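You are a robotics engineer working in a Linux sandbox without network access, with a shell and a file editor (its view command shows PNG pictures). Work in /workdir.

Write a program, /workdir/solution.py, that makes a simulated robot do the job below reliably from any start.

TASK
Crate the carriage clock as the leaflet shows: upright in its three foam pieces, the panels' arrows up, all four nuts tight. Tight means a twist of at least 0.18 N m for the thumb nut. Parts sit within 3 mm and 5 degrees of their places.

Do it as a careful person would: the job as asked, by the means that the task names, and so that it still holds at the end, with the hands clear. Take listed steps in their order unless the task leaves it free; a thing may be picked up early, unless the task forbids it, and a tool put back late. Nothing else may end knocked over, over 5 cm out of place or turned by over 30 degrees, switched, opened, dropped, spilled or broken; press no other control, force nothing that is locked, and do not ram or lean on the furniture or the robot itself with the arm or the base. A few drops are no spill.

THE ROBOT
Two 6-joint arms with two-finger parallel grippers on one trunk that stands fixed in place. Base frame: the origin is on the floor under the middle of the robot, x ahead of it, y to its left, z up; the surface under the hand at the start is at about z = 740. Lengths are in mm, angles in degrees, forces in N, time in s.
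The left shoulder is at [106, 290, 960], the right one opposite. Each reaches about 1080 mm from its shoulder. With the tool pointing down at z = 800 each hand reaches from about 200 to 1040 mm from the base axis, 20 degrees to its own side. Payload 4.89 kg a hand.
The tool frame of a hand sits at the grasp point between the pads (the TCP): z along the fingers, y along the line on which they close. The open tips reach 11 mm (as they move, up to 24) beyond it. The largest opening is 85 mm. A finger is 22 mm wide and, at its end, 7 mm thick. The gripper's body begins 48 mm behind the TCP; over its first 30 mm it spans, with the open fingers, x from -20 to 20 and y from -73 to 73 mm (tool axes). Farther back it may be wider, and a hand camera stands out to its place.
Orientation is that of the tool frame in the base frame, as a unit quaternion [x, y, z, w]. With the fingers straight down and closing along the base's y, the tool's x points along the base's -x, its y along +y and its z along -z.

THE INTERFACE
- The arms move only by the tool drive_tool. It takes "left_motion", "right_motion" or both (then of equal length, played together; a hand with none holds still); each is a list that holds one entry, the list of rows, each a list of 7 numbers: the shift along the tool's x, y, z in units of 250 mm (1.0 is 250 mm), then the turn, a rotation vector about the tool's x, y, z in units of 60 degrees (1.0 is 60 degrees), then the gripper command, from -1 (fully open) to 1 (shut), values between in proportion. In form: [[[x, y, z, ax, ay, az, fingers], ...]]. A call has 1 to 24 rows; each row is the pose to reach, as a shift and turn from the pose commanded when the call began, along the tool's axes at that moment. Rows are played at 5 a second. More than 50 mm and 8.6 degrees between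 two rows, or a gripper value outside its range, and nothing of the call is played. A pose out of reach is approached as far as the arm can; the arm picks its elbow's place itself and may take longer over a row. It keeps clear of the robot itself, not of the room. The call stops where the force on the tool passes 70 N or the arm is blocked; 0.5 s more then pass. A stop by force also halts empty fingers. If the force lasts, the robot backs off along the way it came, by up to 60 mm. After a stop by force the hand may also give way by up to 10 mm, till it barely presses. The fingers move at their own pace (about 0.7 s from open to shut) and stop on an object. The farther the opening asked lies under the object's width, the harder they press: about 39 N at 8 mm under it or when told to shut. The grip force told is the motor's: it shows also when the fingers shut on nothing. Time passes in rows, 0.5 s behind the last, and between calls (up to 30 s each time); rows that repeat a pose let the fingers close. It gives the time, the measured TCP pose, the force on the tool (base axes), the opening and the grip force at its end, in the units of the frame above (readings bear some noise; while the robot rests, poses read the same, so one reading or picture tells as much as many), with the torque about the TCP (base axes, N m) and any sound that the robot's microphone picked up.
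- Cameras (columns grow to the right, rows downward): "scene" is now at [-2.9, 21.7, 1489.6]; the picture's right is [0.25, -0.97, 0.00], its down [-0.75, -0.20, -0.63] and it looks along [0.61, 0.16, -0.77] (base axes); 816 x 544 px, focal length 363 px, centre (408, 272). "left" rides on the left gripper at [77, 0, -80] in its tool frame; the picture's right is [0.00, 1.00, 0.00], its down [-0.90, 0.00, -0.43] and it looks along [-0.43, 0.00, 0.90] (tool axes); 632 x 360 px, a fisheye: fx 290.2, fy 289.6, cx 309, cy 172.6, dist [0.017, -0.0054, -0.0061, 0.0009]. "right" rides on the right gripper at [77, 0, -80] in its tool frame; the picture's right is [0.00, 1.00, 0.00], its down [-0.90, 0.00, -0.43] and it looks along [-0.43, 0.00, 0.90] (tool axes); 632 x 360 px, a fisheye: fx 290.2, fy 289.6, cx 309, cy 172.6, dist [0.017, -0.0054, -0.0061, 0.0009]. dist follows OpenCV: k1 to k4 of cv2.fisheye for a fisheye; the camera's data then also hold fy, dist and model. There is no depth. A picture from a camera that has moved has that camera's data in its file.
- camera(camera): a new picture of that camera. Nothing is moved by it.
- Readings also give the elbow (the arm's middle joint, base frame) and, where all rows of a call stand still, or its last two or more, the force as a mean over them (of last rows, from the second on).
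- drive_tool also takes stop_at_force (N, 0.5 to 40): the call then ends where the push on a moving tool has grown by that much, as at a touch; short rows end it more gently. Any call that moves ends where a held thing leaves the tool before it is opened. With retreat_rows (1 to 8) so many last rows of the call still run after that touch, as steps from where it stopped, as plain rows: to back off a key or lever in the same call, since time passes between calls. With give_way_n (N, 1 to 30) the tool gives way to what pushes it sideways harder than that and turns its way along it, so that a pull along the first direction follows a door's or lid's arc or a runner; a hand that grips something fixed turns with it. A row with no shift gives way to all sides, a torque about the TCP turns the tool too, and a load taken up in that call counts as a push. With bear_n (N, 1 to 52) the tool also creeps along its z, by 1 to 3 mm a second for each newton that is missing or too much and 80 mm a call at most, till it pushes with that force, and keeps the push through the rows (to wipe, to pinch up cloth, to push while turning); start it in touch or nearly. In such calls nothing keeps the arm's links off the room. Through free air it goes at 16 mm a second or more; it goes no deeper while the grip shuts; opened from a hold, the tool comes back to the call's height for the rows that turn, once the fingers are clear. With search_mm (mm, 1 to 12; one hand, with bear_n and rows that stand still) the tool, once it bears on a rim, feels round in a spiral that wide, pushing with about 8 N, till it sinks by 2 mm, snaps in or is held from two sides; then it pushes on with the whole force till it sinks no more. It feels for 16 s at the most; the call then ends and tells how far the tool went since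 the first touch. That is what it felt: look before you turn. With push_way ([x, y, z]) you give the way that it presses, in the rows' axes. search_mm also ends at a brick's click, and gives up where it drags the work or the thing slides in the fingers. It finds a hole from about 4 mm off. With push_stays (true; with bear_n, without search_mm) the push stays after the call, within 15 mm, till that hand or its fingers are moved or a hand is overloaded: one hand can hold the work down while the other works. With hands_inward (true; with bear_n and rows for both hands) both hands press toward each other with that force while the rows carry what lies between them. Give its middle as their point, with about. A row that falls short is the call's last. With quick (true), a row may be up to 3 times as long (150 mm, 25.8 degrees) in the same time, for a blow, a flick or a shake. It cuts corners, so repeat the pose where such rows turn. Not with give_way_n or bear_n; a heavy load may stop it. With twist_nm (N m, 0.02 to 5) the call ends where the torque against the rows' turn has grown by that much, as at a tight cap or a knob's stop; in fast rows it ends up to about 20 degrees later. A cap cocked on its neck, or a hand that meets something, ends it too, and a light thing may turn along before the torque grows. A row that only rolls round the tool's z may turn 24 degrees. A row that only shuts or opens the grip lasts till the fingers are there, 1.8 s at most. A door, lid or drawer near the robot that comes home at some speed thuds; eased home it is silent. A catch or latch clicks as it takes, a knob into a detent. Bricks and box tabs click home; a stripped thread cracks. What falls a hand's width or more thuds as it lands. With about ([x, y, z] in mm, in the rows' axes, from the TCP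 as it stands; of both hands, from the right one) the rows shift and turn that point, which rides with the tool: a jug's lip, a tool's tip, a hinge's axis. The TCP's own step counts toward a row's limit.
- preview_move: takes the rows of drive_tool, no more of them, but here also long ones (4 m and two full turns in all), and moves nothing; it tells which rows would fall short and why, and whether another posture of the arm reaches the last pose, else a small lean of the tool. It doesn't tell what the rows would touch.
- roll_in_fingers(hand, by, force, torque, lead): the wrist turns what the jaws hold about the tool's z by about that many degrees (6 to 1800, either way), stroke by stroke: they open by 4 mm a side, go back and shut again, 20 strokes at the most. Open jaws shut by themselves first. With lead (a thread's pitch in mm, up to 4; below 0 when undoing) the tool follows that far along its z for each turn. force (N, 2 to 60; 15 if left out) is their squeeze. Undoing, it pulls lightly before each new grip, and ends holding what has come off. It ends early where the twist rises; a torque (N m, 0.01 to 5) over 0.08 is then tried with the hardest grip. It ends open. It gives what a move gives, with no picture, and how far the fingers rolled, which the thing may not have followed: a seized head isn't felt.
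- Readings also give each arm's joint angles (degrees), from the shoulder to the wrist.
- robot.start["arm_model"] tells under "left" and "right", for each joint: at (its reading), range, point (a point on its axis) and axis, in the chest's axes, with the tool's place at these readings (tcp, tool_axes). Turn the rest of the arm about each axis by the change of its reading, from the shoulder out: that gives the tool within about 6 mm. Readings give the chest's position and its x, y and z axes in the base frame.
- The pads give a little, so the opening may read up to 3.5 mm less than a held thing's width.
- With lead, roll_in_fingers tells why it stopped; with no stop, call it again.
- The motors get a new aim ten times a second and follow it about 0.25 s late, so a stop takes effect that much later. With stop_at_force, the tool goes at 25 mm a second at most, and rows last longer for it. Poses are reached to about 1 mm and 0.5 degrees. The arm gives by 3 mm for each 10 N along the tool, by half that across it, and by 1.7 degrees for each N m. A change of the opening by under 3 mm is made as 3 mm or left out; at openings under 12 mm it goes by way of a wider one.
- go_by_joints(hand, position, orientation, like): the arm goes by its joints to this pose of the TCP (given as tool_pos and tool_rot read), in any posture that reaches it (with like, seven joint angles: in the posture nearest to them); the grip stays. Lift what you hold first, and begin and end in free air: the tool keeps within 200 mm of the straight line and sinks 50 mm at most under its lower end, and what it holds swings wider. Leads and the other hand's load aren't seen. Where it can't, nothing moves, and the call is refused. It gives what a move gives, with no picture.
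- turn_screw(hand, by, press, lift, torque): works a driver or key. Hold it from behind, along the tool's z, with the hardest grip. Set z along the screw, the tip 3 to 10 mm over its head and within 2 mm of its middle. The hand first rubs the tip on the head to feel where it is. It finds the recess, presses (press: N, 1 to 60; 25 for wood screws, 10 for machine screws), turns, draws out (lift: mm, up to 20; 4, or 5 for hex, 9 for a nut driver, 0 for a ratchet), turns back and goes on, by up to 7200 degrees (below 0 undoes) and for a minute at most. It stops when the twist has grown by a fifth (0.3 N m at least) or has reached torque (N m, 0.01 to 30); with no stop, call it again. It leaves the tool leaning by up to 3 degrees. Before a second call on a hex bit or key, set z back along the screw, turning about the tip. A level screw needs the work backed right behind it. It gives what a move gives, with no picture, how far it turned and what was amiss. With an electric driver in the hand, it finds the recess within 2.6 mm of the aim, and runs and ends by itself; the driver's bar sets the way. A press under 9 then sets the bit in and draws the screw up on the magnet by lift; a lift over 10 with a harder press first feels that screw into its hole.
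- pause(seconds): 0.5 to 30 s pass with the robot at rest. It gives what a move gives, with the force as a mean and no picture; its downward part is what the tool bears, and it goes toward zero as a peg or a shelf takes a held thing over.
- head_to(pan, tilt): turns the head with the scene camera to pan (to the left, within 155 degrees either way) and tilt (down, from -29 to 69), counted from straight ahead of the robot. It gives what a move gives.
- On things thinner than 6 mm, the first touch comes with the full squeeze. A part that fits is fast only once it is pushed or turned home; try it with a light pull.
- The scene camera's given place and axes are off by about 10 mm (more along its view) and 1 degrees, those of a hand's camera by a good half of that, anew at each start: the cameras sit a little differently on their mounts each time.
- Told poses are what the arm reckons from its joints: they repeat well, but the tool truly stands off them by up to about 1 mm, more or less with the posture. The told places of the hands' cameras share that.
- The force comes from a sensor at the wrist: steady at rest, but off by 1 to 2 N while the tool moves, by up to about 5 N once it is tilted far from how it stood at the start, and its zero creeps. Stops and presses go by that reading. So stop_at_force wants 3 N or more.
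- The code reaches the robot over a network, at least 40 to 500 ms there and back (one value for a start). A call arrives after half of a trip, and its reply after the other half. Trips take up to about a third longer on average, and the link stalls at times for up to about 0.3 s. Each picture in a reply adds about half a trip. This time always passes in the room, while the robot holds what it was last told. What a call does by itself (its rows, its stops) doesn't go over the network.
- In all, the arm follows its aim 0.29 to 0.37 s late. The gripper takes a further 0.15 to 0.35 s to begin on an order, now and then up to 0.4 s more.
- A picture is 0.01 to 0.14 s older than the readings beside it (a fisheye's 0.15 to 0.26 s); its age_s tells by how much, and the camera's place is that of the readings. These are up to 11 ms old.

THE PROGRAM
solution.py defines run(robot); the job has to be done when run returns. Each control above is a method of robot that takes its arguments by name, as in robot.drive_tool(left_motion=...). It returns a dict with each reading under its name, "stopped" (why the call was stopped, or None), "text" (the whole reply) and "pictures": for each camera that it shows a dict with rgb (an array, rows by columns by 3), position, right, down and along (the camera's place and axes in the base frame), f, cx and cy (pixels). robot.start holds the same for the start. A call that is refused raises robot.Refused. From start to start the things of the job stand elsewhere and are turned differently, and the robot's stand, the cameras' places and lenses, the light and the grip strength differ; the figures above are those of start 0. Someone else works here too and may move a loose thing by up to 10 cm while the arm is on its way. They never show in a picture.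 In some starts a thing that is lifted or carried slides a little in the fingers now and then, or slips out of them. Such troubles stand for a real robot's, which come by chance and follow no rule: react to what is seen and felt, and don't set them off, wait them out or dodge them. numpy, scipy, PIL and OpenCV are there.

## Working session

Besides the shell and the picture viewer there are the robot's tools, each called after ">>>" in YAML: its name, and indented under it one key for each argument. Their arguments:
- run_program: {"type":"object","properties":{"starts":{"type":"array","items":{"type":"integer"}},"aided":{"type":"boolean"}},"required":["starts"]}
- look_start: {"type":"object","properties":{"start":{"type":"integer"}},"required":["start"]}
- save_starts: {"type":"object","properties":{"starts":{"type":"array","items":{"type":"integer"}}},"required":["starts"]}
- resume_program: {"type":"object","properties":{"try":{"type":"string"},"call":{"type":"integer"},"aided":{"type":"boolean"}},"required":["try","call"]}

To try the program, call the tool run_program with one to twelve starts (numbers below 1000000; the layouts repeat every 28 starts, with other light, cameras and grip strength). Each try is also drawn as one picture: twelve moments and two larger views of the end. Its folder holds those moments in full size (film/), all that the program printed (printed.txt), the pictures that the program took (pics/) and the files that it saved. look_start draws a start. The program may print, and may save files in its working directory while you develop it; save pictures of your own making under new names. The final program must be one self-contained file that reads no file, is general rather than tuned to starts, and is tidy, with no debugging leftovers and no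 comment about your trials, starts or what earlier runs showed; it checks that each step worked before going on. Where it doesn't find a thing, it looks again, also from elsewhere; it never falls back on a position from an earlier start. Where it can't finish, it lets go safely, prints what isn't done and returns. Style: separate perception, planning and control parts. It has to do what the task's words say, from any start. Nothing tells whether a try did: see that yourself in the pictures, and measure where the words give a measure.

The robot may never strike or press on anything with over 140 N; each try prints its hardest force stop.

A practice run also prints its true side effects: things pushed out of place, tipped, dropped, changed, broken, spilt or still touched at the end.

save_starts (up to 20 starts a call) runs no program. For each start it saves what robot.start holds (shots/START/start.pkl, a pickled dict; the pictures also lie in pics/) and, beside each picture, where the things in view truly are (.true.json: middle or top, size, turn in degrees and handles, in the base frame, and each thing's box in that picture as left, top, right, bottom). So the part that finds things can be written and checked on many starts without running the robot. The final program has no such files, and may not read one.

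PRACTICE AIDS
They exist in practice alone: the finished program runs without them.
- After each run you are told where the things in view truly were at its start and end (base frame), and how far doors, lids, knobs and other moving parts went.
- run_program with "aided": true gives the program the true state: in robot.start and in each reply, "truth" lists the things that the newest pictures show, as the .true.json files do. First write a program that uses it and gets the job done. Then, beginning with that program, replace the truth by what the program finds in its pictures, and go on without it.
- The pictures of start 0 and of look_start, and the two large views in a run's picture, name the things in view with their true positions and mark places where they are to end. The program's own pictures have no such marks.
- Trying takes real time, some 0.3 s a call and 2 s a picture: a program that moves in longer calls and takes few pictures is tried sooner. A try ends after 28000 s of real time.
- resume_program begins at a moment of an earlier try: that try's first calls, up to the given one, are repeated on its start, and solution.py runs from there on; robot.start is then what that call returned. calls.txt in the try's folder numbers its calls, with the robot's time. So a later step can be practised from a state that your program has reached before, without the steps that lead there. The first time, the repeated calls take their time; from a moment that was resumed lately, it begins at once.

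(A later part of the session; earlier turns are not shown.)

```bash
cd /workdir; cat src/a_geometry.py src/b_shapes.py
```

```text
import itertools
import math
from dataclasses import dataclass
from functools import cached_property, lru_cache

import cv2
import numpy as np
from scipy import ndimage
from scipy.linalg import block_diag
from scipy.spatial import cKDTree
from scipy.spatial.transform import Rotation


# ======================================================================
# Geometry (mm and degrees; a pose is a 4 x 4 matrix)
# ======================================================================

UP = np.array([0.0, 0.0, 1.0])
DOWN = np.diag([-1.0, 1.0, -1.0])     # fingers down, camera on the robot's side


def unit(v):
    v = np.asarray(v, float)
    return v / np.maximum(np.linalg.norm(v, axis=-1, keepdims=True), 1e-9)


def spin(rotvec):
    """Rotation matrix of a rotation vector given in degrees."""
    return Rotation.from_rotvec(np.asarray(rotvec, float), degrees=True).as_matrix()


def rot_x(angle):
    c, s = math.cos(math.radians(angle)), math.sin(math.radians(angle))
    return np.array([[1.0, 0, 0], [0, c, -s], [0, s, c]])


def rot_y(angle):
    c, s = math.cos(math.radians(angle)), math.sin(math.radians(angle))
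    return np.array([[c, 0, s], [0, 1.0, 0], [-s, 0, c]])


def rot_z(angle):
    c, s = math.cos(math.radians(angle)), math.sin(math.radians(angle))
    return np.array([[c, -s, 0], [s, c, 0], [0, 0, 1.0]])


def rotvec_of(rot):
    return Rotation.from_matrix(rot[:3, :3]).as_rotvec(degrees=True)


def pose(position=(0, 0, 0), rot=None):
    T = np.eye(4)
    T[:3, 3] = position
    if rot is not None:
        T[:3, :3] = rot
    return T


def flat_pose(x, y, z, yaw=0.0):
    return pose((x, y, z), rot_z(yaw))


def inv(T):
    return pose(-T[:3, :3].T @ T[:3, 3], T[:3, :3].T)


def poses(positions, rots):
    """A stack of poses."""
    positions, rots = np.asarray(positions, float), np.asarray(rots, float)
    T = np.zeros(np.broadcast_shapes(positions.shape[:-1], rots.shape[:-2]) + (4, 4))
    T[..., :3, :3], T[..., :3, 3], T[..., 3, 3] = rots, positions, 1.0
    return T


def apply(T, points):
    return np.asarray(points, float) @ T[:3, :3].T + T[:3, 3]


def shifted(T, by):
    """The pose moved by a vector of the outer frame."""
    return pose(T[:3, 3] + np.asarray(by, float), T[:3, :3])


def yaw_of(T):
    return math.degrees(math.atan2(T[1, 0], T[0, 0]))


def tilt_of(T):
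    return math.degrees(math.acos(np.clip(T[2, 2], -1, 1)))


def wrap(angle, period=360.0):
    return (angle + period / 2) % period - period / 2


def gap(A, B):
    """Distance and angle between two poses."""
    return (float(np.linalg.norm(A[:3, 3] - B[:3, 3])),
            float(np.linalg.norm(rotvec_of(A[:3, :3].T @ B[:3, :3]))))


def blend(A, B, share):
    turn = rotvec_of(A[:3, :3].T @ B[:3, :3])
    return pose(A[:3, 3] + share * (B[:3, 3] - A[:3, 3]), A[:3, :3] @ spin(share * turn))


def frame_with_z(z, x_hint=(1.0, 0.0, 0.0)):
    """A rotation with the given z axis and its x axis nearest to the hint."""
    z = unit(z)
    x = np.asarray(x_hint, float) - z * np.dot(x_hint, z)
    if np.linalg.norm(x) < 1e-3:
        x = np.cross(z, (0.0, 1.0, 0.1))
    x = unit(x)
    return np.column_stack([x, np.cross(z, x), z])


def box_distance(points, boxes):
    """Distance of each point to the nearest of some axis-aligned boxes, negative inside."""
    middle, half = boxes.mean(1), (boxes[:, 1] - boxes[:, 0]) / 2
    beyond = np.abs(points[:, None] - middle) - half
    return (np.linalg.norm(np.maximum(beyond, 0), axis=2) + np.minimum(beyond.max(2), 0)).min(1)


def grid_points(*axes):
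    return np.stack(np.meshgrid(*axes, indexing="ij"), -1).reshape(-1, len(axes))


def lean_of(tool):
    """The rotation vector that leans a tool from straight down to where it points."""
    axis = np.cross(-UP, tool[:3, 2])
    return unit(axis) * math.degrees(math.acos(np.clip(-tool[2, 2], -1, 1)))


def heading_of(tool):
    """A tool's turn about its own axis, counted like a yaw: 0 with the camera on the robot's side."""
    return yaw_of(spin(-lean_of(tool)) @ tool[:3, :3] @ DOWN)


def tool_pose(position, heading=0.0, lean=(0.0, 0.0, 0.0)):
    return pose(position, spin(lean) @ rot_z(heading) @ DOWN)


def backed(tool, distance):
    """A tool pose drawn back along the fingers."""
    return tool @ pose((0.0, 0.0, -distance))
from a_geometry import *


# ======================================================================
# Shapes of the parts and of the hand
# ======================================================================

class Shape:
    """A rigid shape made of blocks (x0, x1, y0, y1, z0, z1), less some cut-outs.

    It holds boxes that hide things, solids for clearance tests, and points along its
    edges for matching with pictures. Rings (x, y, z, radius, facing) are circular edges
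    of a face that looks up (1) or down (-1), a hole's with a negative radius;
    rods (x, y, z0, z1, radius) are upright cylinders, seen by their outline.
    """

    def __init__(self, blocks=(), cuts=(), rings=(), rods=(), extras=(), step=3.0):
        self.boxes = np.zeros((0, 2, 3))
        self.ridges = []          # straight convex edges: both ends and the normal of one face
        self._rows = []
        if len(blocks):
            self._add_blocks(np.reshape(blocks, (-1, 3, 2)), np.reshape(cuts, (-1, 3, 2)), step)
        for x, y, z, radius, facing in rings:
            for a in np.linspace(0, 2 * np.pi, int(max(12, 7 * radius / step)), endpoint=False):
                c, s = math.cos(a), math.sin(a)
                wall = (c, s, 0) if radius > 0 else facing * UP
                self._add_point((x + radius * c, y + radius * s, z), (-s, c, 0), facing * UP, wall, (99, 99), 0)
        for x, y, z0, z1, radius in rods:
            for z, side in itertools.product(np.arange(z0 + 1, z1, step), (-radius, radius)):
                self._add_point((x, y, z), UP, 0 * UP, 0 * UP, (99, 99), side)
        rows = np.array(self._rows)
        self.points, self.tangents = rows[:, 0:3], rows[:, 3:6]
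        self.normals = rows[:, 6:12].reshape(-1, 2, 3)
        self.face_widths, self.bulge = rows[:, 12:14], rows[:, 14]
        self.samples = np.random.default_rng(0).permutation(np.flatnonzero(self.bulge == 0))
        self.solids = np.concatenate([self.boxes, np.reshape(extras, (-1, 3, 2)).transpose(0, 2, 1)])
        self.screens = self.boxes if len(blocks) else self.solids
        self.bounds = np.array([self.solids[:, 0].min(0), self.solids[:, 1].max(0)])
        self.corners = grid_points(*self.bounds.T)
        self.hull = np.concatenate([grid_points(*box.T) for box in self.solids])
        self.centre = self.bounds.mean(0)
        self.radius = float(np.linalg.norm(self.bounds[1] - self.centre))
        inner = (self.points - 2.5 * self.normals.sum(1))[self.samples]
        self.inner = inner[box_distance(inner, self.solids) < 0]

    def _add_point(self, point, tangent, normal_a, normal_b, widths, bulge):
        self._rows.append([*point, *tangent, *normal_a, *normal_b, *widths, bulge])

    def _add_blocks(self, blocks, cuts, step):
        planes = [np.unique(np.concatenate([blocks[:, k].ravel(), cuts[:, k].ravel()])) for k in range(3)]
        middles = np.stack(np.meshgrid(*[(p[1:] + p[:-1]) / 2 for p in planes], indexing="ij"), -1)

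        def covered(boxes):
            inside = (middles[..., None, :] > boxes[:, :, 0]) & (middles[..., None, :] < boxes[:, :, 1])
            return inside.all(-1).any(-1)

        full = covered(blocks) & ~covered(cuts)
        self.boxes = self._merge_cells(full.copy(), planes)
        for axis in range(3):
            order = [axis, (axis + 1) % 3, (axis + 2) % 3]
            self._add_edges(np.pad(full, 1).transpose(order), [planes[k] for k in order], np.eye(3)[order], step)

    @staticmethod
    def _merge_cells(left, planes):
        boxes = []
        while left.any():
            lo = np.argwhere(left)[0]
            hi = lo + 1
            for axis in range(3):
                while hi[axis] < left.shape[axis]:
                    wider = hi + np.eye(3, dtype=int)[axis]
                    if not left[tuple(map(slice, lo, wider))].all():
                        break
                    hi = wider
            left[tuple(map(slice, lo, hi))] = False
            boxes.append([[planes[k][end[k]] for k in range(3)] for end in (lo, hi)])
        return np.array(boxes, float)

    def _add_edges(self, full, planes, axes, step):
        """Edges along axes[0] lie where one or three of the four cells round a grid line are solid."""
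        for j, k in itertools.product(range(len(planes[1])), range(len(planes[2]))):
            around = full[1:-1, j:j + 2, k:k + 2]
            start = 0
            for pattern, run in itertools.groupby(map(tuple, around.reshape(-1, 4))):
                first, start = start, start + len(list(run))
                if sum(pattern) not in (1, 3):
                    continue
                convex = sum(pattern) == 1
                a, b = divmod(pattern.index(convex), 2)
                sign = -1 if convex else 1
                normals = sign * (2 * a - 1) * axes[1], sign * (2 * b - 1) * axes[2]
                cells = full[first + 1]
                widths = (self._face_width(cells[j] != cells[j + 1], planes[2], k, b),
                          self._face_width(cells[:, k] != cells[:, k + 1], planes[1], j, a))
                lo, hi = planes[0][first], planes[0][start]
                if convex:
                    self.ridges.append([np.array([t, planes[1][j], planes[2][k]]) @ axes for t in (lo, hi)] + [normals[0]])
                count = int(max(2, round((hi - lo) / step)))
                for t in np.linspace(lo, hi, 2 * count + 1)[1::2]:
                    point = np.array([t, planes[1][j], planes[2][k]]) @ axes
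                    self._add_point(point, axes[0], *normals, widths, 0)

    @staticmethod
    def _face_width(is_face, plane, index, upward):
        end = index
        while is_face[end + upward]:
            end += 1 if upward else -1
        return abs(plane[end] - plane[index])


def block(length, width, z0, z1, x=0.0, y=0.0):
    return (x - length / 2, x + length / 2, y - width / 2, y + width / 2, z0, z1)


TABLE_Z = 740.0
CORNERS = [(-1, -1), (1, -1), (1, 1), (-1, 1)]
ROD_OFFSET = 68.0
ROD_XY = [(ROD_OFFSET * a, ROD_OFFSET * b) for a, b in CORNERS]
DECK_Z = 26.0
ROD_TOP_Z = 172.0
NUT_HEIGHT = 16.0


def foam(height, cuts):
    notches = [block(23, 23, 0, height, 63 * a, 63 * b) for a, b in CORNERS]
    return Shape([block(126, 126, 0, height)], notches + cuts)


# Each part has its origin in the middle of its underside (a post: in its middle).
SHAPES = {
    "base": Shape([block(170, 170, 16, DECK_Z)]
                  + [block(40, 40, 0, 16, 64 * a, 64 * b) for a, b in CORNERS]
                  + [block(104, 10, DECK_Z, 34, y=79 * a) for a in (-1, 1)]
                  + [block(10, 104, DECK_Z, 34, x=79 * a) for a in (-1, 1)],
                  rings=[(x, y, ROD_TOP_Z, -2.8, 1) for x, y in ROD_XY],
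                  rods=[(x, y, DECK_Z + 10, ROD_TOP_Z - 3, 2.8) for x, y in ROD_XY],
                  extras=[block(6, 6, DECK_Z, ROD_TOP_Z, x, y) for x, y in ROD_XY]),
    "cradle": foam(34, [block(51, 51, 12, 34)]),
    "collar": foam(54, [block(51, 51, 0, 54)]),
    "pad": foam(20, [block(27, 33, 0, 20, x=30 * a) for a in (-1, 1)]),
    "clock": Shape([block(47, 47, 0, 6), block(44.6, 44.6, 6, 62), block(47, 47, 62, 67)],
                   extras=[block(30, 6, 67, 75)]),
    "post": Shape([block(30, 30, -55, 55)],
                  [block(8, 8, -55, 55), block(12, 8, -55, 55, x=15), block(8, 12, -55, 55, y=15)]),
    "panel": Shape([block(116, 6, 0, 109)]),
    "top": Shape([block(170, 170, 0, 6), block(90, 18, 6, 20)], rings=[(x, y, 6, -4.2, 1) for x, y in ROD_XY]),
    "bar": Shape([block(170, 24, 0, 12)], rings=[(ROD_OFFSET * a, 0, 12, -4.2, 1) for a in (-1, 1)]),
    "nut": Shape(rings=[(0, 0, NUT_HEIGHT, 13.6, 1), (0, 0, NUT_HEIGHT, -3.0, 1), (0, 0, 5, 13.6, -1),
                        (0, 0, 0, 8.5, -1), (0, 0, 0, -3.0, -1)],
                 rods=[(0, 0, 6, NUT_HEIGHT, 13.6), (0, 0, 0, 4, 8.5)],
                 extras=[block(*size, 5, NUT_HEIGHT) for size in ((26, 7), (23, 13), (13, 23), (7, 26))]
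                 + [block(12, 12, 0, 5)], step=2.5),
    "pegboard": Shape([block(110, 110, 0, 8)], extras=[block(6, 6, 8, 26, 34 * a, 34 * b) for a, b in CORNERS]),
    "rack": Shape([block(150, 150, 0, 6)]),
}
END_OVER_END = pose(rot=rot_z(90) @ rot_x(180))     # leaves a post looking the same


def tip_reach(opening):
    """How far the finger tips reach beyond the TCP; they swing on a four-bar linkage."""
    return -32.6 + math.sqrt(57.15 ** 2 - (min(opening, 86) / 2 - 5.2) ** 2)


def both_fingers(blocks):
    return blocks + [(x0, x1, -y1, -y0, z0, z1) for x0, x1, y0, y1, z0, z1 in blocks]


@lru_cache(maxsize=None)
def hand_shape(opening):
    """Fingers, links, body and camera in the tool frame, for an opening in whole mm."""
    half, tip = opening / 2, tip_reach(opening)
    links = [(-11, 11, half, half + 7.5, tip - 42, tip),
             (-11, 11, half, half + 14, tip - 44, tip - 9),
             (-14, 14, half, half + 31, tip - 62, tip - 44),
             (-19, 19, min(half + 2, 20), (half + 104) / 2, -70, tip - 58),
             (-19, 19, 0, 73, -105, -66)]
    body = [block(40, 50, -105, -48), block(76, 44, -190, -100), block(44, 76, -190, -100),
            block(62, 62, -190, -100), (-56, -30, -16, 16, -125, -87),
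            (30, 64, -6, 6, -134, -108), (62, 100, -15, 15, -125, -88)]
    return Shape(both_fingers(links) + body, step=5.0)


def pad_shape(opening):
    """The two grey finger pads as the hand's own camera sees them."""
    half, tip = opening / 2, tip_reach(opening)
    return Shape(both_fingers([(-10.8, 10.8, half + 0.1, half + 6.9, tip - 38.2, tip - 3.4)]), step=1.5)


@dataclass(eq=False)
class Body:
    """A shape at a pose T: in the base frame, in the frame of the body it sits on, or in a hand's tool frame."""
    kind: str
    T: np.ndarray
    on_hand: bool = False
    shape: Shape = None
    sits_on: object = None
    support: float = 0.0
    only_in: object = None

    def __post_init__(self):
        self.shape = self.shape or SHAPES[self.kind]

    @property
    def world(self):
        return self.sits_on.T @ self.T if self.sits_on else self.T

    def pose_in(self, view):
        return view.tool @ self.T if self.on_hand else self.world

    @property
    def centre(self):
        return apply(self.world, self.shape.centre)

    @property
    def corners(self):
        return apply(self.world, self.shape.corners)


def clearance(shape, T, bodies, enough=12.0):
    """The least gap between a shape at a pose and some bodies, negative where they overlap."""
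    least = enough
    for body in bodies:
        if np.linalg.norm(apply(T, shape.centre) - body.centre) > shape.radius + body.shape.radius + enough:
            continue
        between = inv(body.world) @ T
        for a, b, D in ((shape, body.shape, between), (body.shape, shape, inv(between))):
            points = apply(D, a.points)
            margin = max(least, 0.0)
            points = points[((points > b.bounds[0] - margin) & (points < b.bounds[1] + margin)).all(1)]
            if len(points):
                least = min(least, float(box_distance(points, b.solids).min()))
    return least
```

```bash
cd /workdir; cat src/c_camera.py
```

```text
from b_shapes import *


# ======================================================================
# Perception: hand cameras and the fitting of shapes to their pictures
# ======================================================================

NOMINAL_MOUNT = pose((77.0, 0.0, -80.0), rot_z(90) @ rot_x(-25.55))

# Ranges of log red/green and log blue/green, both counted from the bench mat's, and of log brightness.
COLOURS = {
    "mat": ((-0.06, 0.06), (-0.06, 0.06), (4.2, 6.0)),
    "plywood": ((0.05, 0.55), (-0.65, -0.13), (3.0, 6.0)),
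    "pine": ((0.20, 0.75), (-0.95, -0.33), (2.9, 6.0)),
    "mahogany": ((0.22, 0.65), (-0.52, -0.06), (3.4, 5.3)),
    "brass": ((-0.02, 0.60), (-1.70, -0.45), (3.0, 6.0)),
    "pink": ((0.16, 0.55), (0.00, 0.26), (4.3, 6.0)),
    "white": ((-0.01, 0.22), (-0.10, 0.12), (4.3, 6.0)),
    "paper": ((-0.05, 0.30), (-0.30, 0.12), (4.2, 6.0)),
    "black": ((-0.10, 0.20), (-0.08, 0.20), (2.4, 4.5)),
    "red": ((0.70, 3.00), (-0.40, 0.35), (2.8, 6.0)),
}


class Lens:
    """Projection of a pinhole or fisheye camera, from the data of one of its pictures."""

    def __init__(self, picture):
        self.focal = np.array([picture["f"], picture.get("fy", picture["f"])], float)
        self.middle = np.array([picture["cx"], picture["cy"]], float)
        self.fisheye = picture.get("model") == "fisheye"
        self.dist = np.resize(np.append(picture.get("dist", []), np.zeros(4)), 4)
        self.size = np.array(picture["rgb"].shape[1::-1])

    def _radius(self, angle):
        if not self.fisheye:
            return np.tan(np.minimum(angle, 1.5))
        k, t = self.dist.tolist(), angle * angle
        return angle * (1 + t * (k[0] + t * (k[1] + t * (k[2] + t * k[3]))))

    def project(self, local):
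        r = np.hypot(local[..., 0], local[..., 1]) + 1e-6
        scale = self._radius(np.minimum(np.arctan2(r, local[..., 2]), 1.5)) / r
        return local[..., :2] * scale[..., None] * self.focal.astype(local.dtype) + self.middle.astype(local.dtype)

    def rays(self, pixels):
        d = (np.asarray(pixels, float) - self.middle) / self.focal
        r = np.linalg.norm(d, axis=-1, keepdims=True) + 1e-9
        angles = np.linspace(0, 1.45, 400)
        angle = np.interp(r, self._radius(angles), angles)
        return np.concatenate([d / r * np.sin(angle), np.cos(angle)], -1)

    def covers(self, pixels, margin=4):
        inside = ((pixels > margin) & (pixels < self.size - 1 - margin)).all(-1)
        return inside & (np.linalg.norm((pixels - self.middle) / self.focal, axis=-1) < 1.04)


class Mount:
    """Where a camera truly sits on its hand, and the tint in which it shows the bench mat."""

    def __init__(self):
        self.T = NOMINAL_MOUNT.copy()
        self.tint = np.zeros(3)


class View:
    """One picture of a hand camera, with the pose and opening of that hand."""

    def __init__(self, picture, mount, tool, opening):
        self.rgb = np.ascontiguousarray(picture["rgb"][..., :3], np.uint8)
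        self.lens = Lens(picture)
        self.mount = mount
        self.opening = opening
        self._masks = {}
        left, _, right = np.linalg.svd(np.column_stack([picture[k] for k in ("right", "down", "along")]))
        self.tool = pose(tool[:3, 3], left @ right @ NOMINAL_MOUNT[:3, :3].T)

    @property
    def camera(self):
        return self.tool @ self.mount.T

    @cached_property
    def finger_boxes(self):
        boxes = hand_shape(round(self.opening)).boxes
        return boxes[boxes[:, 1, 2] > -80] + np.array([[-1.0], [1.0]])

    @cached_property
    def tints(self):
        logs = np.log(cv2.GaussianBlur(self.rgb, (3, 3), 0).astype(np.float32) + 12)
        return np.dstack([logs[..., 0] - logs[..., 1], logs[..., 2] - logs[..., 1], logs.mean(2)])

    def mask(self, colour):
        if colour not in self._masks:
            low, high = np.transpose(COLOURS[colour]) + self.mount.tint
            self._masks[colour] = cv2.inRange(self.tints, low, high) > 0
        return self._masks[colour]

    @cached_property
    def edge_maps(self):
        """For eight directions: how near each pixel is to a colour edge of that direction (0 to 255)."""
        smooth = cv2.GaussianBlur(np.sqrt(self.rgb.astype(np.float32) + 20) * 24, (0, 0), 1.0)
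        dx, dy = cv2.Sobel(smooth, cv2.CV_32F, 1, 0), cv2.Sobel(smooth, cv2.CV_32F, 0, 1)
        xx, yy, xy = (dx * dx).sum(2), (dy * dy).sum(2), (dx * dy).sum(2)
        across, strength = 0.5 * np.arctan2(2 * xy, xx - yy), np.sqrt(np.hypot(xx - yy, 2 * xy))
        edges = cv2.Canny(*[(strength * f(across)).astype(np.int16) for f in (np.cos, np.sin)], 25, 50, L2gradient=True)
        maps = []
        for k in range(8):
            along = (edges > 0) & (np.abs(wrap(np.degrees(across) + 90 - 22.5 * k, 180)) < 20)
            distance = cv2.distanceTransform((~along).astype(np.uint8), cv2.DIST_L2, 3)
            maps.append((255 / (1 + (distance / 2.0) ** 2)).astype(np.uint8))
        return np.array(maps)

    @cached_property
    def clear(self):
        """Mask of the pixels that are neither outside the lens's circle nor covered by the fingers."""
        width, height = self.lens.size
        pixels = grid_points(np.arange(0, height, 4) + 1.5, np.arange(0, width, 4) + 1.5)[:, ::-1]
        eye = self.mount.T[:3, 3]
        far = eye + 250 * self.lens.rays(pixels) @ self.mount.T[:3, :3].T
        free = self.lens.covers(pixels, 2) & ~rays_blocked(far, eye, self.finger_boxes)
        return np.kron(free.reshape(-(-height // 4), -1), np.ones((4, 4), bool))[:height, :width]

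    def project(self, points):
        camera = self.camera.astype(points.dtype)
        return self.lens.project((points - camera[:3, 3]) @ camera[:3, :3])

    def cells(self, pixels):
        """Row and column indices of pixel positions; those beyond the picture fall on its rim."""
        return tuple(np.clip(np.rint(pixels[..., k]).astype(int), 0, self.lens.size[k] - 1) for k in (1, 0))

    def edge_nearness(self, pixels, along):
        direction = np.rint(np.arctan2(along[..., 1], along[..., 0]) * (8 / np.pi)).astype(int) % 8
        return self.edge_maps[(direction, *self.cells(pixels))] / np.float32(255)

    def hits_plane(self, pixels, z):
        camera = self.camera
        rays = self.lens.rays(pixels) @ camera[:3, :3].T
        return camera[:3, 3] + rays * ((z - camera[2, 3]) / np.minimum(rays[..., 2:], -1e-3))


def sample(image, pixels):
    """Bilinear look-up of an image at an array of pixel positions."""
    flat = np.asarray(pixels, np.float32).reshape(-1, 2)
    padded = np.resize(flat, (max(1, -(-len(flat) // 1024)), 1024, 2))
    values = cv2.remap(image, padded, None, cv2.INTER_LINEAR, borderMode=cv2.BORDER_REPLICATE)
    return values.reshape(-1, *image.shape[2:])[:len(flat)].reshape(*pixels.shape[:-1], *image.shape[2:])


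def rays_blocked(starts, eye, boxes, skip=1.5):
    """Which of the lines from the starts to the eye pass through any of the boxes."""
    way = (eye - starts).astype(np.float32)
    length = np.linalg.norm(way, axis=1, keepdims=True)
    slope = length / np.where(np.abs(way) < 1e-4, 1e-4, way)
    starts, boxes = starts.astype(np.float32), boxes.astype(np.float32)
    near, far = np.float32(skip), length
    for k in range(3):
        a = (boxes[:, 0, k] - starts[:, k, None]) * slope[:, k, None]
        b = (boxes[:, 1, k] - starts[:, k, None]) * slope[:, k, None]
        near, far = np.maximum(near, np.minimum(a, b)), np.minimum(far, np.maximum(a, b))
    return (near < far).any(1)


def hidden(points, view, bodies, fingers=True):
    """Which points the view cannot see for the bodies or its own fingers."""
    eye = view.camera[:3, 3]
    blocked = np.zeros(len(points), bool)
    if not len(points):
        return blocked
    middle = points.mean(0)
    way, reach = middle - eye, np.linalg.norm(points - middle, axis=1).max()
    screens = [(view.tool, view.finger_boxes)] if fingers else []
    for body in bodies:
        T = body.pose_in(view)
        offset = apply(T, body.shape.centre) - eye
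        along = np.clip(offset @ way / (way @ way), 0, 1)
        if np.linalg.norm(offset - along * way) < body.shape.radius + reach * along + 5:
            screens.append((T, body.shape.screens))
    for T, boxes in screens:
        back = inv(T)
        blocked |= rays_blocked(apply(back, points), apply(back, eye), boxes)
    return blocked


def visible_edges(body, view, others, spacing=2.5):
    """Edge points of a body that a view shows well: indices, places, pixels and pixel normals."""
    shape, T, eye = body.shape, body.pose_in(view), view.camera[:3, 3]
    sight = apply(inv(T), eye) - shape.points
    distance = np.linalg.norm(sight, axis=1)
    sight /= distance[:, None]
    scale = view.lens.focal[0] / distance
    facing = np.einsum("nij,nj->ni", shape.normals, sight)
    thin = (facing.min(1) > 0) & ((facing * shape.face_widths).min(1) * scale < 3.0)
    across = np.cross(shape.tangents, sight)
    usable = ((facing.max(1) > 0.03) | (shape.bulge != 0)) & ~thin & (np.linalg.norm(across, axis=1) > 0.25)
    index = np.flatnonzero(usable)
    index = index[::max(1, int(spacing / (3.0 * scale.mean())))]
    local = shape.points[index] + shape.bulge[index, None] * unit(across[index])
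    points = apply(T, local)
    pixels = view.project(points)
    keep = view.lens.covers(pixels)
    probes = apply(T, local + 0.4 * shape.normals[index].sum(1))[keep]
    screens = [body] + [other for other in others if other is not body]
    keep[keep] = ~hidden(probes, view, screens, fingers=body.kind != "fingers")
    index, points, pixels = index[keep], points[keep], pixels[keep]
    along = unit(view.project(points + 0.5 * shape.tangents[index] @ T[:3, :3].T) - pixels)
    return index, points, pixels, along[:, ::-1] * (-1, 1)


def find_steps(view, pixels, normals, reach):
    """The three best colour steps across each edge point: offsets (pixels) and strengths."""
    offsets = np.arange(-reach - 2, reach + 2.1, 0.5)
    lines = pixels[:, None] + offsets[:, None] * normals[:, None]
    along = (normals[:, ::-1] * (-1, 1))[:, None]
    strips = [sample(view.rgb, lines + t * along).astype(np.float32) for t in (-1.3, 0.0, 1.3)]
    profile = (strips[0] + strips[1] + strips[2]) / 3
    slope = np.linalg.norm(ndimage.gaussian_filter1d(profile, 1.3, axis=1, order=1), axis=2) * 2
    sideways = np.linalg.norm(ndimage.gaussian_filter1d(strips[2] - strips[0], 1.3, axis=1), axis=2) / 2.6
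    before, middle, after = slope[:, 2:-4], slope[:, 3:-3], slope[:, 4:-2]
    strength = (middle - 1.2 * sideways[:, 3:-3]) / np.sqrt((profile[:, 3:-3].mean(2) + 25) / 150)
    strength = np.where((middle > before) & (middle >= after), np.maximum(strength, 0), 0)
    fine = offsets[3:-3] + 0.25 * (after - before) / np.maximum(2 * middle - before - after, 1e-3)
    best = np.argsort(-strength * np.exp(-0.5 * (offsets[3:-3] / (reach + 1)) ** 2), axis=1)[:, :3]
    return np.take_along_axis(fine, best, 1), np.take_along_axis(strength, best, 1)


def step_weight(strength):
    return strength ** 2 / (strength ** 2 + 6.0 ** 2)


@dataclass
class EdgeMatch:
    """Colour steps found near the edges of one body in one view."""
    body: Body
    view: View
    index: np.ndarray
    points: np.ndarray
    gradient: np.ndarray     # pixels across the edge for each mm that its point moves
    offsets: np.ndarray
    strengths: np.ndarray

    def agreement(self, tolerance=1.0):
        return (step_weight(self.strengths) * np.exp(-0.5 * (self.offsets / tolerance) ** 2)).max(1)


def match_edges(body, view, others, reach):
    index, points, pixels, normals = visible_edges(body, view, others)
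    if len(index) < 3:
        return None
    moved = view.project(points[:, None] + 0.1 * np.eye(3))
    gradient = np.einsum("nkj,nj->nk", moved - pixels[:, None], normals) / 0.1
    return EdgeMatch(body, view, index, points, gradient, *find_steps(view, pixels, normals, reach))


def twist_pose(twist):
    return pose(twist[:3], spin(twist[3:]))


def twist_between(A, B):
    D = inv(A) @ B
    return np.concatenate([D[:3, 3], rotvec_of(D)])


def twist_rows(T, points, gradient):
    """How pixel offsets change with a small shift (mm) and turn (degrees) of the frame T."""
    local = gradient @ T[:3, :3]
    return np.hstack([local, np.radians(np.cross(apply(inv(T), points), local))])


# How far a pose is expected to lie from its first guess: x, y, z (mm), then turns (degrees).
RESTING = (30, 30, 0.5, 0.05, 0.05, 20)
FREE = (20, 20, 20, 20, 20, 20)
MOUNT_SPREAD = (5, 5, 5, 1, 1, 1)
ARM_SPREAD = (0.25, 0.25, 0.25, 0.03, 0.03, 0.03)


def fit(free, views, others=(), fixed=(), reaches=(8, 5, 3, 2), arm_spread=None):
    """Move bodies and mounts until the bodies' edges lie on colour steps in the views.

    free maps each body or mount to its expected spread (or covariance). Fixed bodies are matched but stay;
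    the others only hide things. With arm_spread each view's pose may give a little, too.
    Sets each body's support: the share of its visible edges that the pictures confirm.
    """
    free = dict(free)
    bodies = [b for b in free if isinstance(b, Body)] + list(fixed)
    screens = bodies + [b for b in others if b not in bodies]
    if arm_spread is not None:
        free.update({view: arm_spread for view in views})
    name = {item: "tool" if isinstance(item, View) else "T" for item in free}
    guess = {item: getattr(item, name[item]).copy() for item in free}
    column = {item: 6 * k for k, item in enumerate(free)}
    stiffness = block_diag(*[np.linalg.inv(np.diag(np.square(s, dtype=float)) if np.ndim(s) == 1 else s)
                             for s in free.values()])

    def matches_at(reach):
        pairs = [(b, v) for v in views for b in bodies if b.only_in in (None, v)]
        return [m for m in (match_edges(b, v, screens, reach) for b, v in pairs) if m]

    for reach in reaches:
        terms = []
        for m in matches_at(reach):
            frames = [(m.body, m.body.pose_in(m.view), 1), (m.view.mount, m.view.camera, -1)]
            if not m.body.on_hand:
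                frames.append((m.view, m.view.tool, -1))
            if m.body.sits_on:
                frames.append((m.body.sits_on, m.body.sits_on.T, 1))
            frames = [f for f in frames if f[0] in free]
            if frames:
                terms.append((m, np.concatenate([column[item] + np.arange(6) for item, _, _ in frames]),
                              np.hstack([sign * twist_rows(T, m.points, m.gradient) for _, T, sign in frames])))
        away = np.concatenate([twist_between(guess[item], getattr(item, name[item])) for item in free])
        step = np.zeros(len(away))
        for scale in np.geomspace(0.7 * reach, max(0.6, 0.2 * reach), 4):
            H, b = stiffness.copy(), -stiffness @ away
            for m, columns, J in terms:
                misfit = (m.offsets - (J @ step[columns])[:, None]) / scale
                weights = step_weight(m.strengths) * np.exp(-0.5 * misfit ** 2)
                pick = np.arange(len(J)), weights.argmax(1)
                weighted = J.T * weights[pick]
                H[np.ix_(columns, columns)] += weighted @ J
                b[columns] += weighted @ m.offsets[pick]
            step = np.linalg.solve(H, b)
        for item, k in column.items():
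            setattr(item, name[item], getattr(item, name[item]) @ twist_pose(step[k:k + 6]))

    matches = matches_at(2)
    for body in bodies:
        votes = np.concatenate([m.agreement() for m in matches if m.body is body] + [np.zeros(5)])
        body.support = float(votes.mean())
    return matches


def edge_votes(shape, candidates, view, count=48, mask=None):
    """For a stack of poses: summed edge nearness of the edge points that face a view, and their number."""
    pick = shape.samples[:count]
    local = (inv(view.camera) @ candidates).astype(np.float32)
    turn = local[:, :3, :3].transpose(0, 2, 1)
    points = shape.points[pick].astype(np.float32) @ turn + local[:, None, :3, 3]
    facing = np.zeros(points.shape[:2], bool)
    for side in range(2):
        facing |= np.einsum("npk,npk->np", shape.normals[pick, side].astype(np.float32) @ turn, points) < 0
    pixels = view.lens.project(points)
    along = view.lens.project(points + shape.tangents[pick].astype(np.float32) @ turn) - pixels
    seen = facing & (view.clear if mask is None else mask)[view.cells(pixels)]
    return (view.edge_nearness(pixels, along) * seen).sum(1), seen.sum(1)


def colour_share(points, views, colour):
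    """For each set of points in a stack: how often the views show them in a colour, of the times they can."""
    hits, seen = 0, 1e-3
    for view in views:
        cells = view.cells(view.project(points.astype(np.float32)))
        hits = hits + (view.mask(colour)[cells] & view.clear[cells]).sum(-1)
        seen = seen + view.clear[cells].sum(-1)
    return hits / seen


def calibrate_tint(views):
    """The commonest light tint under the cameras is the bench mat's."""
    tints = []
    for view in views:
        spots = grid_points(np.arange(480, 680, 8.0), view.camera[1, 3] + np.arange(-250, 250, 8.0), [TABLE_Z])
        cells = view.cells(view.project(spots))
        tints.append(view.tints[cells][view.clear[cells]])
    tints = np.vstack(tints)
    levels = np.arange(-0.3, 0.2, 0.01)
    counts = ndimage.gaussian_filter(np.histogram2d(*tints[tints[:, 2] > 4.4, :2].T, levels)[0], 2)
    views[0].mount.tint[:2] = levels[list(np.unravel_index(counts.argmax(), counts.shape))] + 0.005


def calibrate_on_fingers(views):
    """Set the mount of one hand's camera so that the finger pads fall on their pictures."""
    mount = views[0].mount
    pads = [Body("fingers", pose(), True, pad_shape(view.opening), only_in=view) for view in views]
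    shifts = grid_points(np.arange(-12, 12.1, 1.5), np.arange(-12, 12.1, 1.5), np.arange(-18, 18.1, 2))
    shifts = shifts @ mount.T[:3, :3].T
    votes = sum(edge_votes(pad.shape, view.tool @ poses(-shifts, np.eye(3)), view, 80, np.ones_like(view.clear))[0]
                for pad, view in zip(pads, views))
    mount.T = shifted(mount.T, shifts[votes.argmax()])
    fit({mount: MOUNT_SPREAD}, views, fixed=pads, reaches=(6, 4, 3, 2))
    for view in views:
        del view.clear
    return pads
```

```bash
cd /workdir; cat src/d_finding.py
```

```text
from c_camera import *


# ======================================================================
# Perception: finding the parts
# ======================================================================

def picture_lines(view):
    """The straight edges in a picture, as pairs of rays in the camera's frame."""
    focal, middle = view.lens.focal[0], np.array([440.0, 250.0])
    flat = grid_points(np.arange(2 * middle[1]), np.arange(2 * middle[0]))[:, ::-1] - middle
    source = view.lens.project(np.column_stack([flat, np.full(len(flat), focal)]).astype(np.float32))
    straight = cv2.remap(view.rgb, source.reshape(int(2 * middle[1]), -1, 2), None, cv2.INTER_LINEAR)
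    detector = cv2.createLineSegmentDetector()
    found = [detector.detect((np.sqrt(straight[..., k] + 12.0) * 15.5).astype(np.uint8))[0] for k in (0, 2)]
    ends = np.concatenate([f.reshape(-1, 2, 2) for f in found if f is not None] + [np.zeros((0, 2, 2))]) - middle
    rays = unit(np.concatenate([ends, np.full((len(ends), 2, 1), focal)], 2))
    long = np.linalg.norm(rays[:, 0] - rays[:, 1], axis=1) * focal > 12
    return rays[long & view.clear[view.cells(view.lens.project(rays.mean(1)))]]


def points_along(lines, count):
    shares = np.linspace(0, 1, 2 * count + 1)[1::2, None]
    return lines[:, :1] * (1 - shares) + lines[:, 1:] * shares


def line_votes(lines, views):
    """How many of the views show an edge along each line in space."""
    points = points_along(lines.astype(np.float32), 6)
    votes = np.zeros(len(lines))
    for view in views:
        pixels = view.project(points)
        nearness = view.edge_nearness(pixels, np.gradient(pixels, axis=1)) * view.clear[view.cells(pixels)]
        votes += np.clip(2.5 * nearness.mean(1) - 1, 0, 1)
    return votes


def space_lines(views):
    """Straight edges over the bench, as pairs of points: each is cut by two views and confirmed by more."""
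    eyes = np.array([view.camera[:3, 3] for view in views])
    rays = [picture_lines(view) @ view.camera[:3, :3].T for view in views]
    normals = [unit(np.cross(r[:, 0], r[:, 1])) for r in rays]
    found = []
    for a, eye in enumerate(eyes):
        near = np.argsort(np.linalg.norm(eyes - eye, axis=1))[1:10]
        lines, owners = [np.zeros((0, 2, 3))], [np.zeros(0, int)]
        for b in near[:5]:
            slopes = np.einsum("aek,bk->abe", rays[a], normals[b])
            ranges = (normals[b] @ (eyes[b] - eye))[:, None] / np.where(np.abs(slopes) > 0.06, slopes, np.inf)
            heights = eye[2] + ranges * rays[a][:, None, :, 2]
            i, j = np.nonzero(((ranges > 100) & (ranges < 800) & (heights > TABLE_Z - 6)).all(2))
            cut = eye + ranges[i, j, :, None] * rays[a][i]
            way = rays[b][j, 1] - rays[b][j, 0]
            shares = np.einsum("nek,nk->ne", unit(cut - eyes[b]) - rays[b][j, :1], way) / (way * way).sum(1)[:, None]
            overlap = np.diff(np.clip(shares, 0, 1))[:, 0] > 0.4 * np.maximum(np.ptp(shares, axis=1), 1)
            lines.append(cut[overlap])
            owners.append(i[overlap])
        lines, owners = np.concatenate(lines), np.concatenate(owners)
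        votes = line_votes(lines, [views[b] for b in near])
        order = np.argsort(-votes)
        best = order[np.unique(owners[order], return_index=True)[1]]
        found += [(votes[k], lines[k]) for k in best if votes[k] > min(2.4, 0.7 * len(near))]
    lines = np.array([line for _, line in sorted(found, key=lambda f: -f[0])]).reshape(-1, 2, 3)
    return lines[distinct(np.hstack([lines.mean(1), np.abs(lines[:, 1] - lines[:, 0]) / 2]), 3.0)]


def distinct(points, radius):
    """Indices of the points that have no earlier one within a radius."""
    pairs = cKDTree(points).query_pairs(radius, output_type="ndarray")
    return np.setdiff1d(np.arange(len(points)), pairs[:, 1])


@dataclass
class Look:
    """How a kind of thing looks, how many there are, and on what heights over the bench it is kept."""
    count: int
    colour: str
    rests: tuple = (0.0,)
    spread: tuple = RESTING
    mark: tuple = None       # a box that is white on one side only: the dial, the label


LOOKS = {
    "base": Look(1, "plywood"),
    "cradle": Look(1, "black"),
    "collar": Look(1, "white"),
    "pad": Look(1, "pink"),
    "clock": Look(1, "brass", mark=block(24, 0, 26, 50, y=-22.5)),
    "top": Look(1, "plywood", mark=block(76, 30, 6, 6, y=-32)),
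    "bar": Look(2, "mahogany"),
    "post": Look(4, "pine", (0.0, 8.0)),
    "panel": Look(4, "plywood", (6.0,), (8, 8, 0.7, 4, 0.5, 5)),
    "rack": Look(1, "plywood"),
    "pegboard": Look(1, "plywood"),
    "nut": Look(4, "red"),
}
LIKELY, SURE = 0.45, 0.58      # merits of a find


def frames_along(ways, hints):
    """Rotations with their x along the ways and their y nearest to the hints."""
    x = unit(ways)
    y = unit(hints - x * (x * hints).sum(-1, keepdims=True))
    return np.stack([x, y, np.cross(x, y)], -1)


def place_all(stack, points):
    return points @ stack[:, :3, :3].transpose(0, 2, 1) + stack[:, None, :3, 3]


def guesses_on_lines(shape, lines, roll_step):
    """Poses that lay an edge of a shape along a line, from one of its ends."""
    ridges = np.array(shape.ridges)
    ridges = np.concatenate([ridges, ridges[:, [1, 0, 2]]])
    lines = np.concatenate([lines, lines[:, ::-1]])
    sizes, lengths = (np.linalg.norm(a[:, 1] - a[:, 0], axis=1) for a in (ridges, lines))
    i, j = np.nonzero((sizes > 22) & (lengths[:, None] > 0.45 * sizes) & (lengths[:, None] < sizes + 8))
    ours = frames_along(ridges[:, 1] - ridges[:, 0], ridges[:, 2]).transpose(0, 2, 1)
    theirs = frames_along(lines[:, 1] - lines[:, 0], np.array([0.01, 0.0, 1.0]))
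    for roll in range(0, 360, roll_step):
        rots = (theirs @ rot_x(roll))[i] @ ours[j]
        yield poses(lines[i, 0] - np.einsum("nab,nb->na", rots, ridges[j, 0]), rots)


def guesses_for_nuts(views, highest):
    """Poses of a nut, flat and tipped, wherever the views agree on red."""
    eyes = np.array([view.camera[:3, 3] for view in views])
    spots = [np.zeros((0, 3))]
    for view in views:
        pixels = np.argwhere(cv2.erode((view.mask("red") & view.clear).astype(np.uint8), np.ones((5, 5))))[::5, ::-1]
        spots += [view.hits_plane(pixels, z) for z in np.arange(TABLE_Z + 7, highest + 15, 7)]
    spots = np.unique(np.rint(np.concatenate(spots) / 3.5), axis=0) * 3.5
    spots = spots[np.linalg.norm(spots[:, None, :2] - eyes[:, :2], axis=2).min(1) < 300]
    spots = spots[colour_share(spots[:, None] + grid_points((-5, 5), (-5, 5), (0,)), views, "red") > 0.6]
    for tip, heading in [(0, 0)] + list(itertools.product(range(25, 180, 22), range(0, 360, 30))):
        rot = rot_z(heading) @ rot_y(tip)
        yield poses(spots - rot @ SHAPES["nut"].centre, rot)


def heights_of(shape, stack):
    """How far a shape's lowest corner lies over the bench in each pose."""
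    return (stack[:, 2, :3] @ shape.hull.T).min(1) + stack[:, 2, 3] - TABLE_Z


def is_upright(T):
    return T[..., 2, 2] > math.cos(math.radians(8))


def set_down(kind, stack):
    """Poses that are nearly those of a thing as it is kept, made so exactly; and which these are."""
    shape, rests = SHAPES[kind], np.array(LOOKS[kind].rests)
    if kind == "post":
        stack = np.where(stack[:, 2:3, 2:3] < 0, stack @ END_OVER_END, stack)
    misfit = stack[:, 2, 3, None] + shape.bounds[0, 2] - TABLE_Z - rests
    kept = is_upright(stack) & (np.abs(misfit).min(1) < 9)
    level = stack.copy()
    level[:, :3, :3] = frames_along(stack[:, :3, 0] * (1, 1, 0), np.cross(UP, stack[:, :3, 0]))
    level[:, :3, 3] += (stack[:, :3, :3] - level[:, :3, :3]) @ (shape.bounds[1] * UP)
    level[:, 2, 3] = TABLE_Z + rests[np.abs(misfit).argmin(1)] - shape.bounds[0, 2]
    return np.where(kept[:, None, None], level, stack), kept


def inside_share(points, bodies, margin):
    """For each set of points in a stack: the share that lies in the bodies, or within a margin of them."""
    flat = points.reshape(-1, 3)
    inside = np.zeros(len(flat), bool)
    for body in bodies:
        local = apply(inv(body.world), flat)
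        near = ((local > body.shape.bounds[0] - margin) & (local < body.shape.bounds[1] + margin)).all(1)
        inside[near] |= box_distance(local[near], body.shape.solids) < margin
    return inside.reshape(points.shape[:-1]).mean(-1)


def mean_edge_votes(shape, stack, views, count=48):
    votes, seen = np.zeros(len(stack)), np.full(len(stack), count / 2)
    for view in views:
        near = np.linalg.norm(stack[:, :2, 3] - view.camera[:2, 3], axis=1) < 340
        more = edge_votes(shape, stack[near], view, count)
        votes[near] += more[0]
        seen[near] += more[1]
    return votes / seen


def climb(body, views, spread, rounds=(1.0, 0.6, 0.3), count=300):
    """Move a body to the pose with the most edge votes among random ones around it, ever nearer."""
    random = np.random.default_rng(1)
    pivot = pose(body.shape.centre)
    for scale in rounds:
        twists = random.normal(size=(count, 6)) * spread * scale * (np.arange(count) > 0)[:, None]
        moves = pivot @ poses(twists[:, :3], spin(twists[:, 3:])) @ inv(pivot)
        votes = sum(edge_votes(body.shape, body.pose_in(view) @ moves, view, 90)[0] for view in views)
        body.T = body.T @ moves[votes.argmax()]


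def best_views(body, views, count):
    """The nearest of the views that show most of a body."""
    def worth(view):
        shown = view.clear[view.cells(view.project(apply(body.world, body.shape.inner[:20])))].mean()
        return shown / np.linalg.norm(body.centre - view.camera[:3, 3])
    return sorted(views, key=worth, reverse=True)[:count]


def seen_share(points, colour, views, others):
    """Like colour_share for one set of points, without those that other bodies hide."""
    hits, seen = 0, 3
    for view in views:
        cells = view.cells(view.project(points))
        shown = view.clear[cells] & ~hidden(points, view, others, fingers=False)
        hits, seen = hits + (view.mask(colour)[cells] & shown).sum(), seen + shown.sum()
    return hits / seen


def merit(body, views, others):
    """How well edges and colour speak for a body that was just fitted."""
    points = apply(body.world, body.shape.inner[:60])
    others = [other for other in others if other is not body]
    return body.support * min(1.0, 1.3 * seen_share(points, LOOKS[body.kind].colour, views, others))


def turn_right_way(body, views, others):
    """Of the quarter turns about a body's own axis, take the one that its grooves or marks speak for."""
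    mark = LOOKS[body.kind].mark
    if body.kind != "post" and not mark:
        return
    others = [other for other in others if other is not body]
    turns = [Body(body.kind, body.world @ pose(rot=rot_z(turn))) for turn in range(0, 360, 90)]
    worth = []
    for turned in turns:
        fit({}, views, others, [turned], reaches=())
        worth.append(turned.support)
        if mark:
            spots = apply(turned.T, grid_points(*[np.linspace(*ends, 4) for ends in np.reshape(mark, (3, 2))]))
            plain = seen_share(spots, LOOKS[body.kind].colour, views, others + [turned])
            worth[-1] += seen_share(spots, "paper", views, others + [turned]) - plain
    best = int(np.argmax(worth))
    body.T, body.support = body.T @ pose(rot=rot_z(90 * best)), turns[best].support


class Finder:
    """Finds things in a set of views."""

    def __init__(self, views):
        self.views = views
        self.lines = space_lines(views)

    def guesses(self, kind, known, anyhow):
        """Likely poses, the best first: as things are kept, or lying anyhow and anywhere."""
        shape, colour = SHAPES[kind], LOOKS[kind].colour
        highest = 190 if anyhow else 20
        tumbles = anyhow or kind in ("post", "nut")
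        if kind == "nut":
            stacks = guesses_for_nuts(self.views, TABLE_Z + highest)
        else:
            points = points_along(self.lines, 4)
            around = points[:, None] + grid_points((-4, 4), (-4, 4), (0,))[:, None]
            fresh = inside_share(points, known, 3.0) < 0.7
            fresh &= colour_share(around, self.views, colour).max(1) > 0.4
            stacks = guesses_on_lines(shape, self.lines[fresh], 15 if tumbles else 90)
        likely = []
        for stack in stacks:
            stack, kept = set_down(kind, stack)
            heights = heights_of(shape, stack)
            stack = stack[kept | tumbles & (heights > -5) & (heights < highest)]
            likely.append(stack)
        stack = np.concatenate(likely)
        stack = stack[np.unique(np.rint(self.signature(shape, stack) / 3), axis=0, return_index=True)[1]]
        worth = mean_edge_votes(shape, stack, self.views, 16)
        stack = stack[np.argsort(-worth)[:6000]]
        points = place_all(stack, shape.inner[:16])
        worth = mean_edge_votes(shape, stack, self.views, 64) * colour_share(points, self.views, colour) ** 0.5
        stack = stack[np.argsort(-worth * (inside_share(points, known, -1.0) < 0.2))[:1500]]
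        return stack[distinct(self.signature(shape, stack), 5.0)]

    @staticmethod
    def signature(shape, stack):
        """Numbers that are alike for poses that fill the same room."""
        arms = stack[:, :3, :3] * (shape.bounds[1] - shape.centre)
        spread = (arms @ arms.transpose(0, 2, 1))[:, [0, 1, 2, 0, 0, 1], [0, 1, 2, 1, 2, 2]] / shape.radius
        twist = (np.abs(arms[:, :2]).sum(2) if shape.ridges else np.zeros((len(stack), 0)))
        return np.hstack([place_all(stack, shape.centre[None])[:, 0], spread, twist])

    def settle(self, body, known):
        """Fit a guess to the views; tells its merit."""
        views = best_views(body, self.views, 6)
        for reaches in ((5, 3), (3, 2)):
            level, kept = set_down(body.kind, body.T[None])
            body.T = level[0]
            spread = LOOKS[body.kind].spread if kept[0] else FREE
            if reaches[0] > 3:
                climb(body, views, np.minimum(spread, (4, 4, 4, 3, 3, 3)))
            else:
                turn_right_way(body, views, known)
            fit({body: spread}, views, known, reaches=reaches)
        return merit(body, views, known)

    def find(self, kind, count, known, least, anyhow=False):
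        """Up to so many bodies of a kind that are not among the known ones and have some merit."""
        tried = []

        def clashes(body, bodies):
            return inside_share(apply(body.T, body.shape.inner[:40])[None], bodies, 0.5)[0] > 0.25

        for T in self.guesses(kind, known, anyhow):
            sure = [body for worth, body in tried if worth > SURE]
            if len(sure) >= count and len(tried) > count + 1 or len(tried) > 8 + 3 * count:
                break
            body = Body(kind, T)
            if not clashes(body, sure):
                tried.append((self.settle(body, known + sure), body))
        found = []
        self.tried = tried  # dev
        for worth, body in sorted(tried, key=lambda t: -t[0]):
            if worth > least and len(found) < count and not clashes(body, known + found):
                found.append(body)
                body.worth = worth  # dev
        return found

    def add_missing(self, bodies, kinds, least, anyhow=False):
        """Add to a list of bodies what it lacks of some kinds."""
        for kind in kinds:
            lacking = LOOKS[kind].count - sum(body.kind == kind for body in bodies)
            if lacking > 0:
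                bodies += self.find(kind, lacking, bodies, least, anyhow)
```

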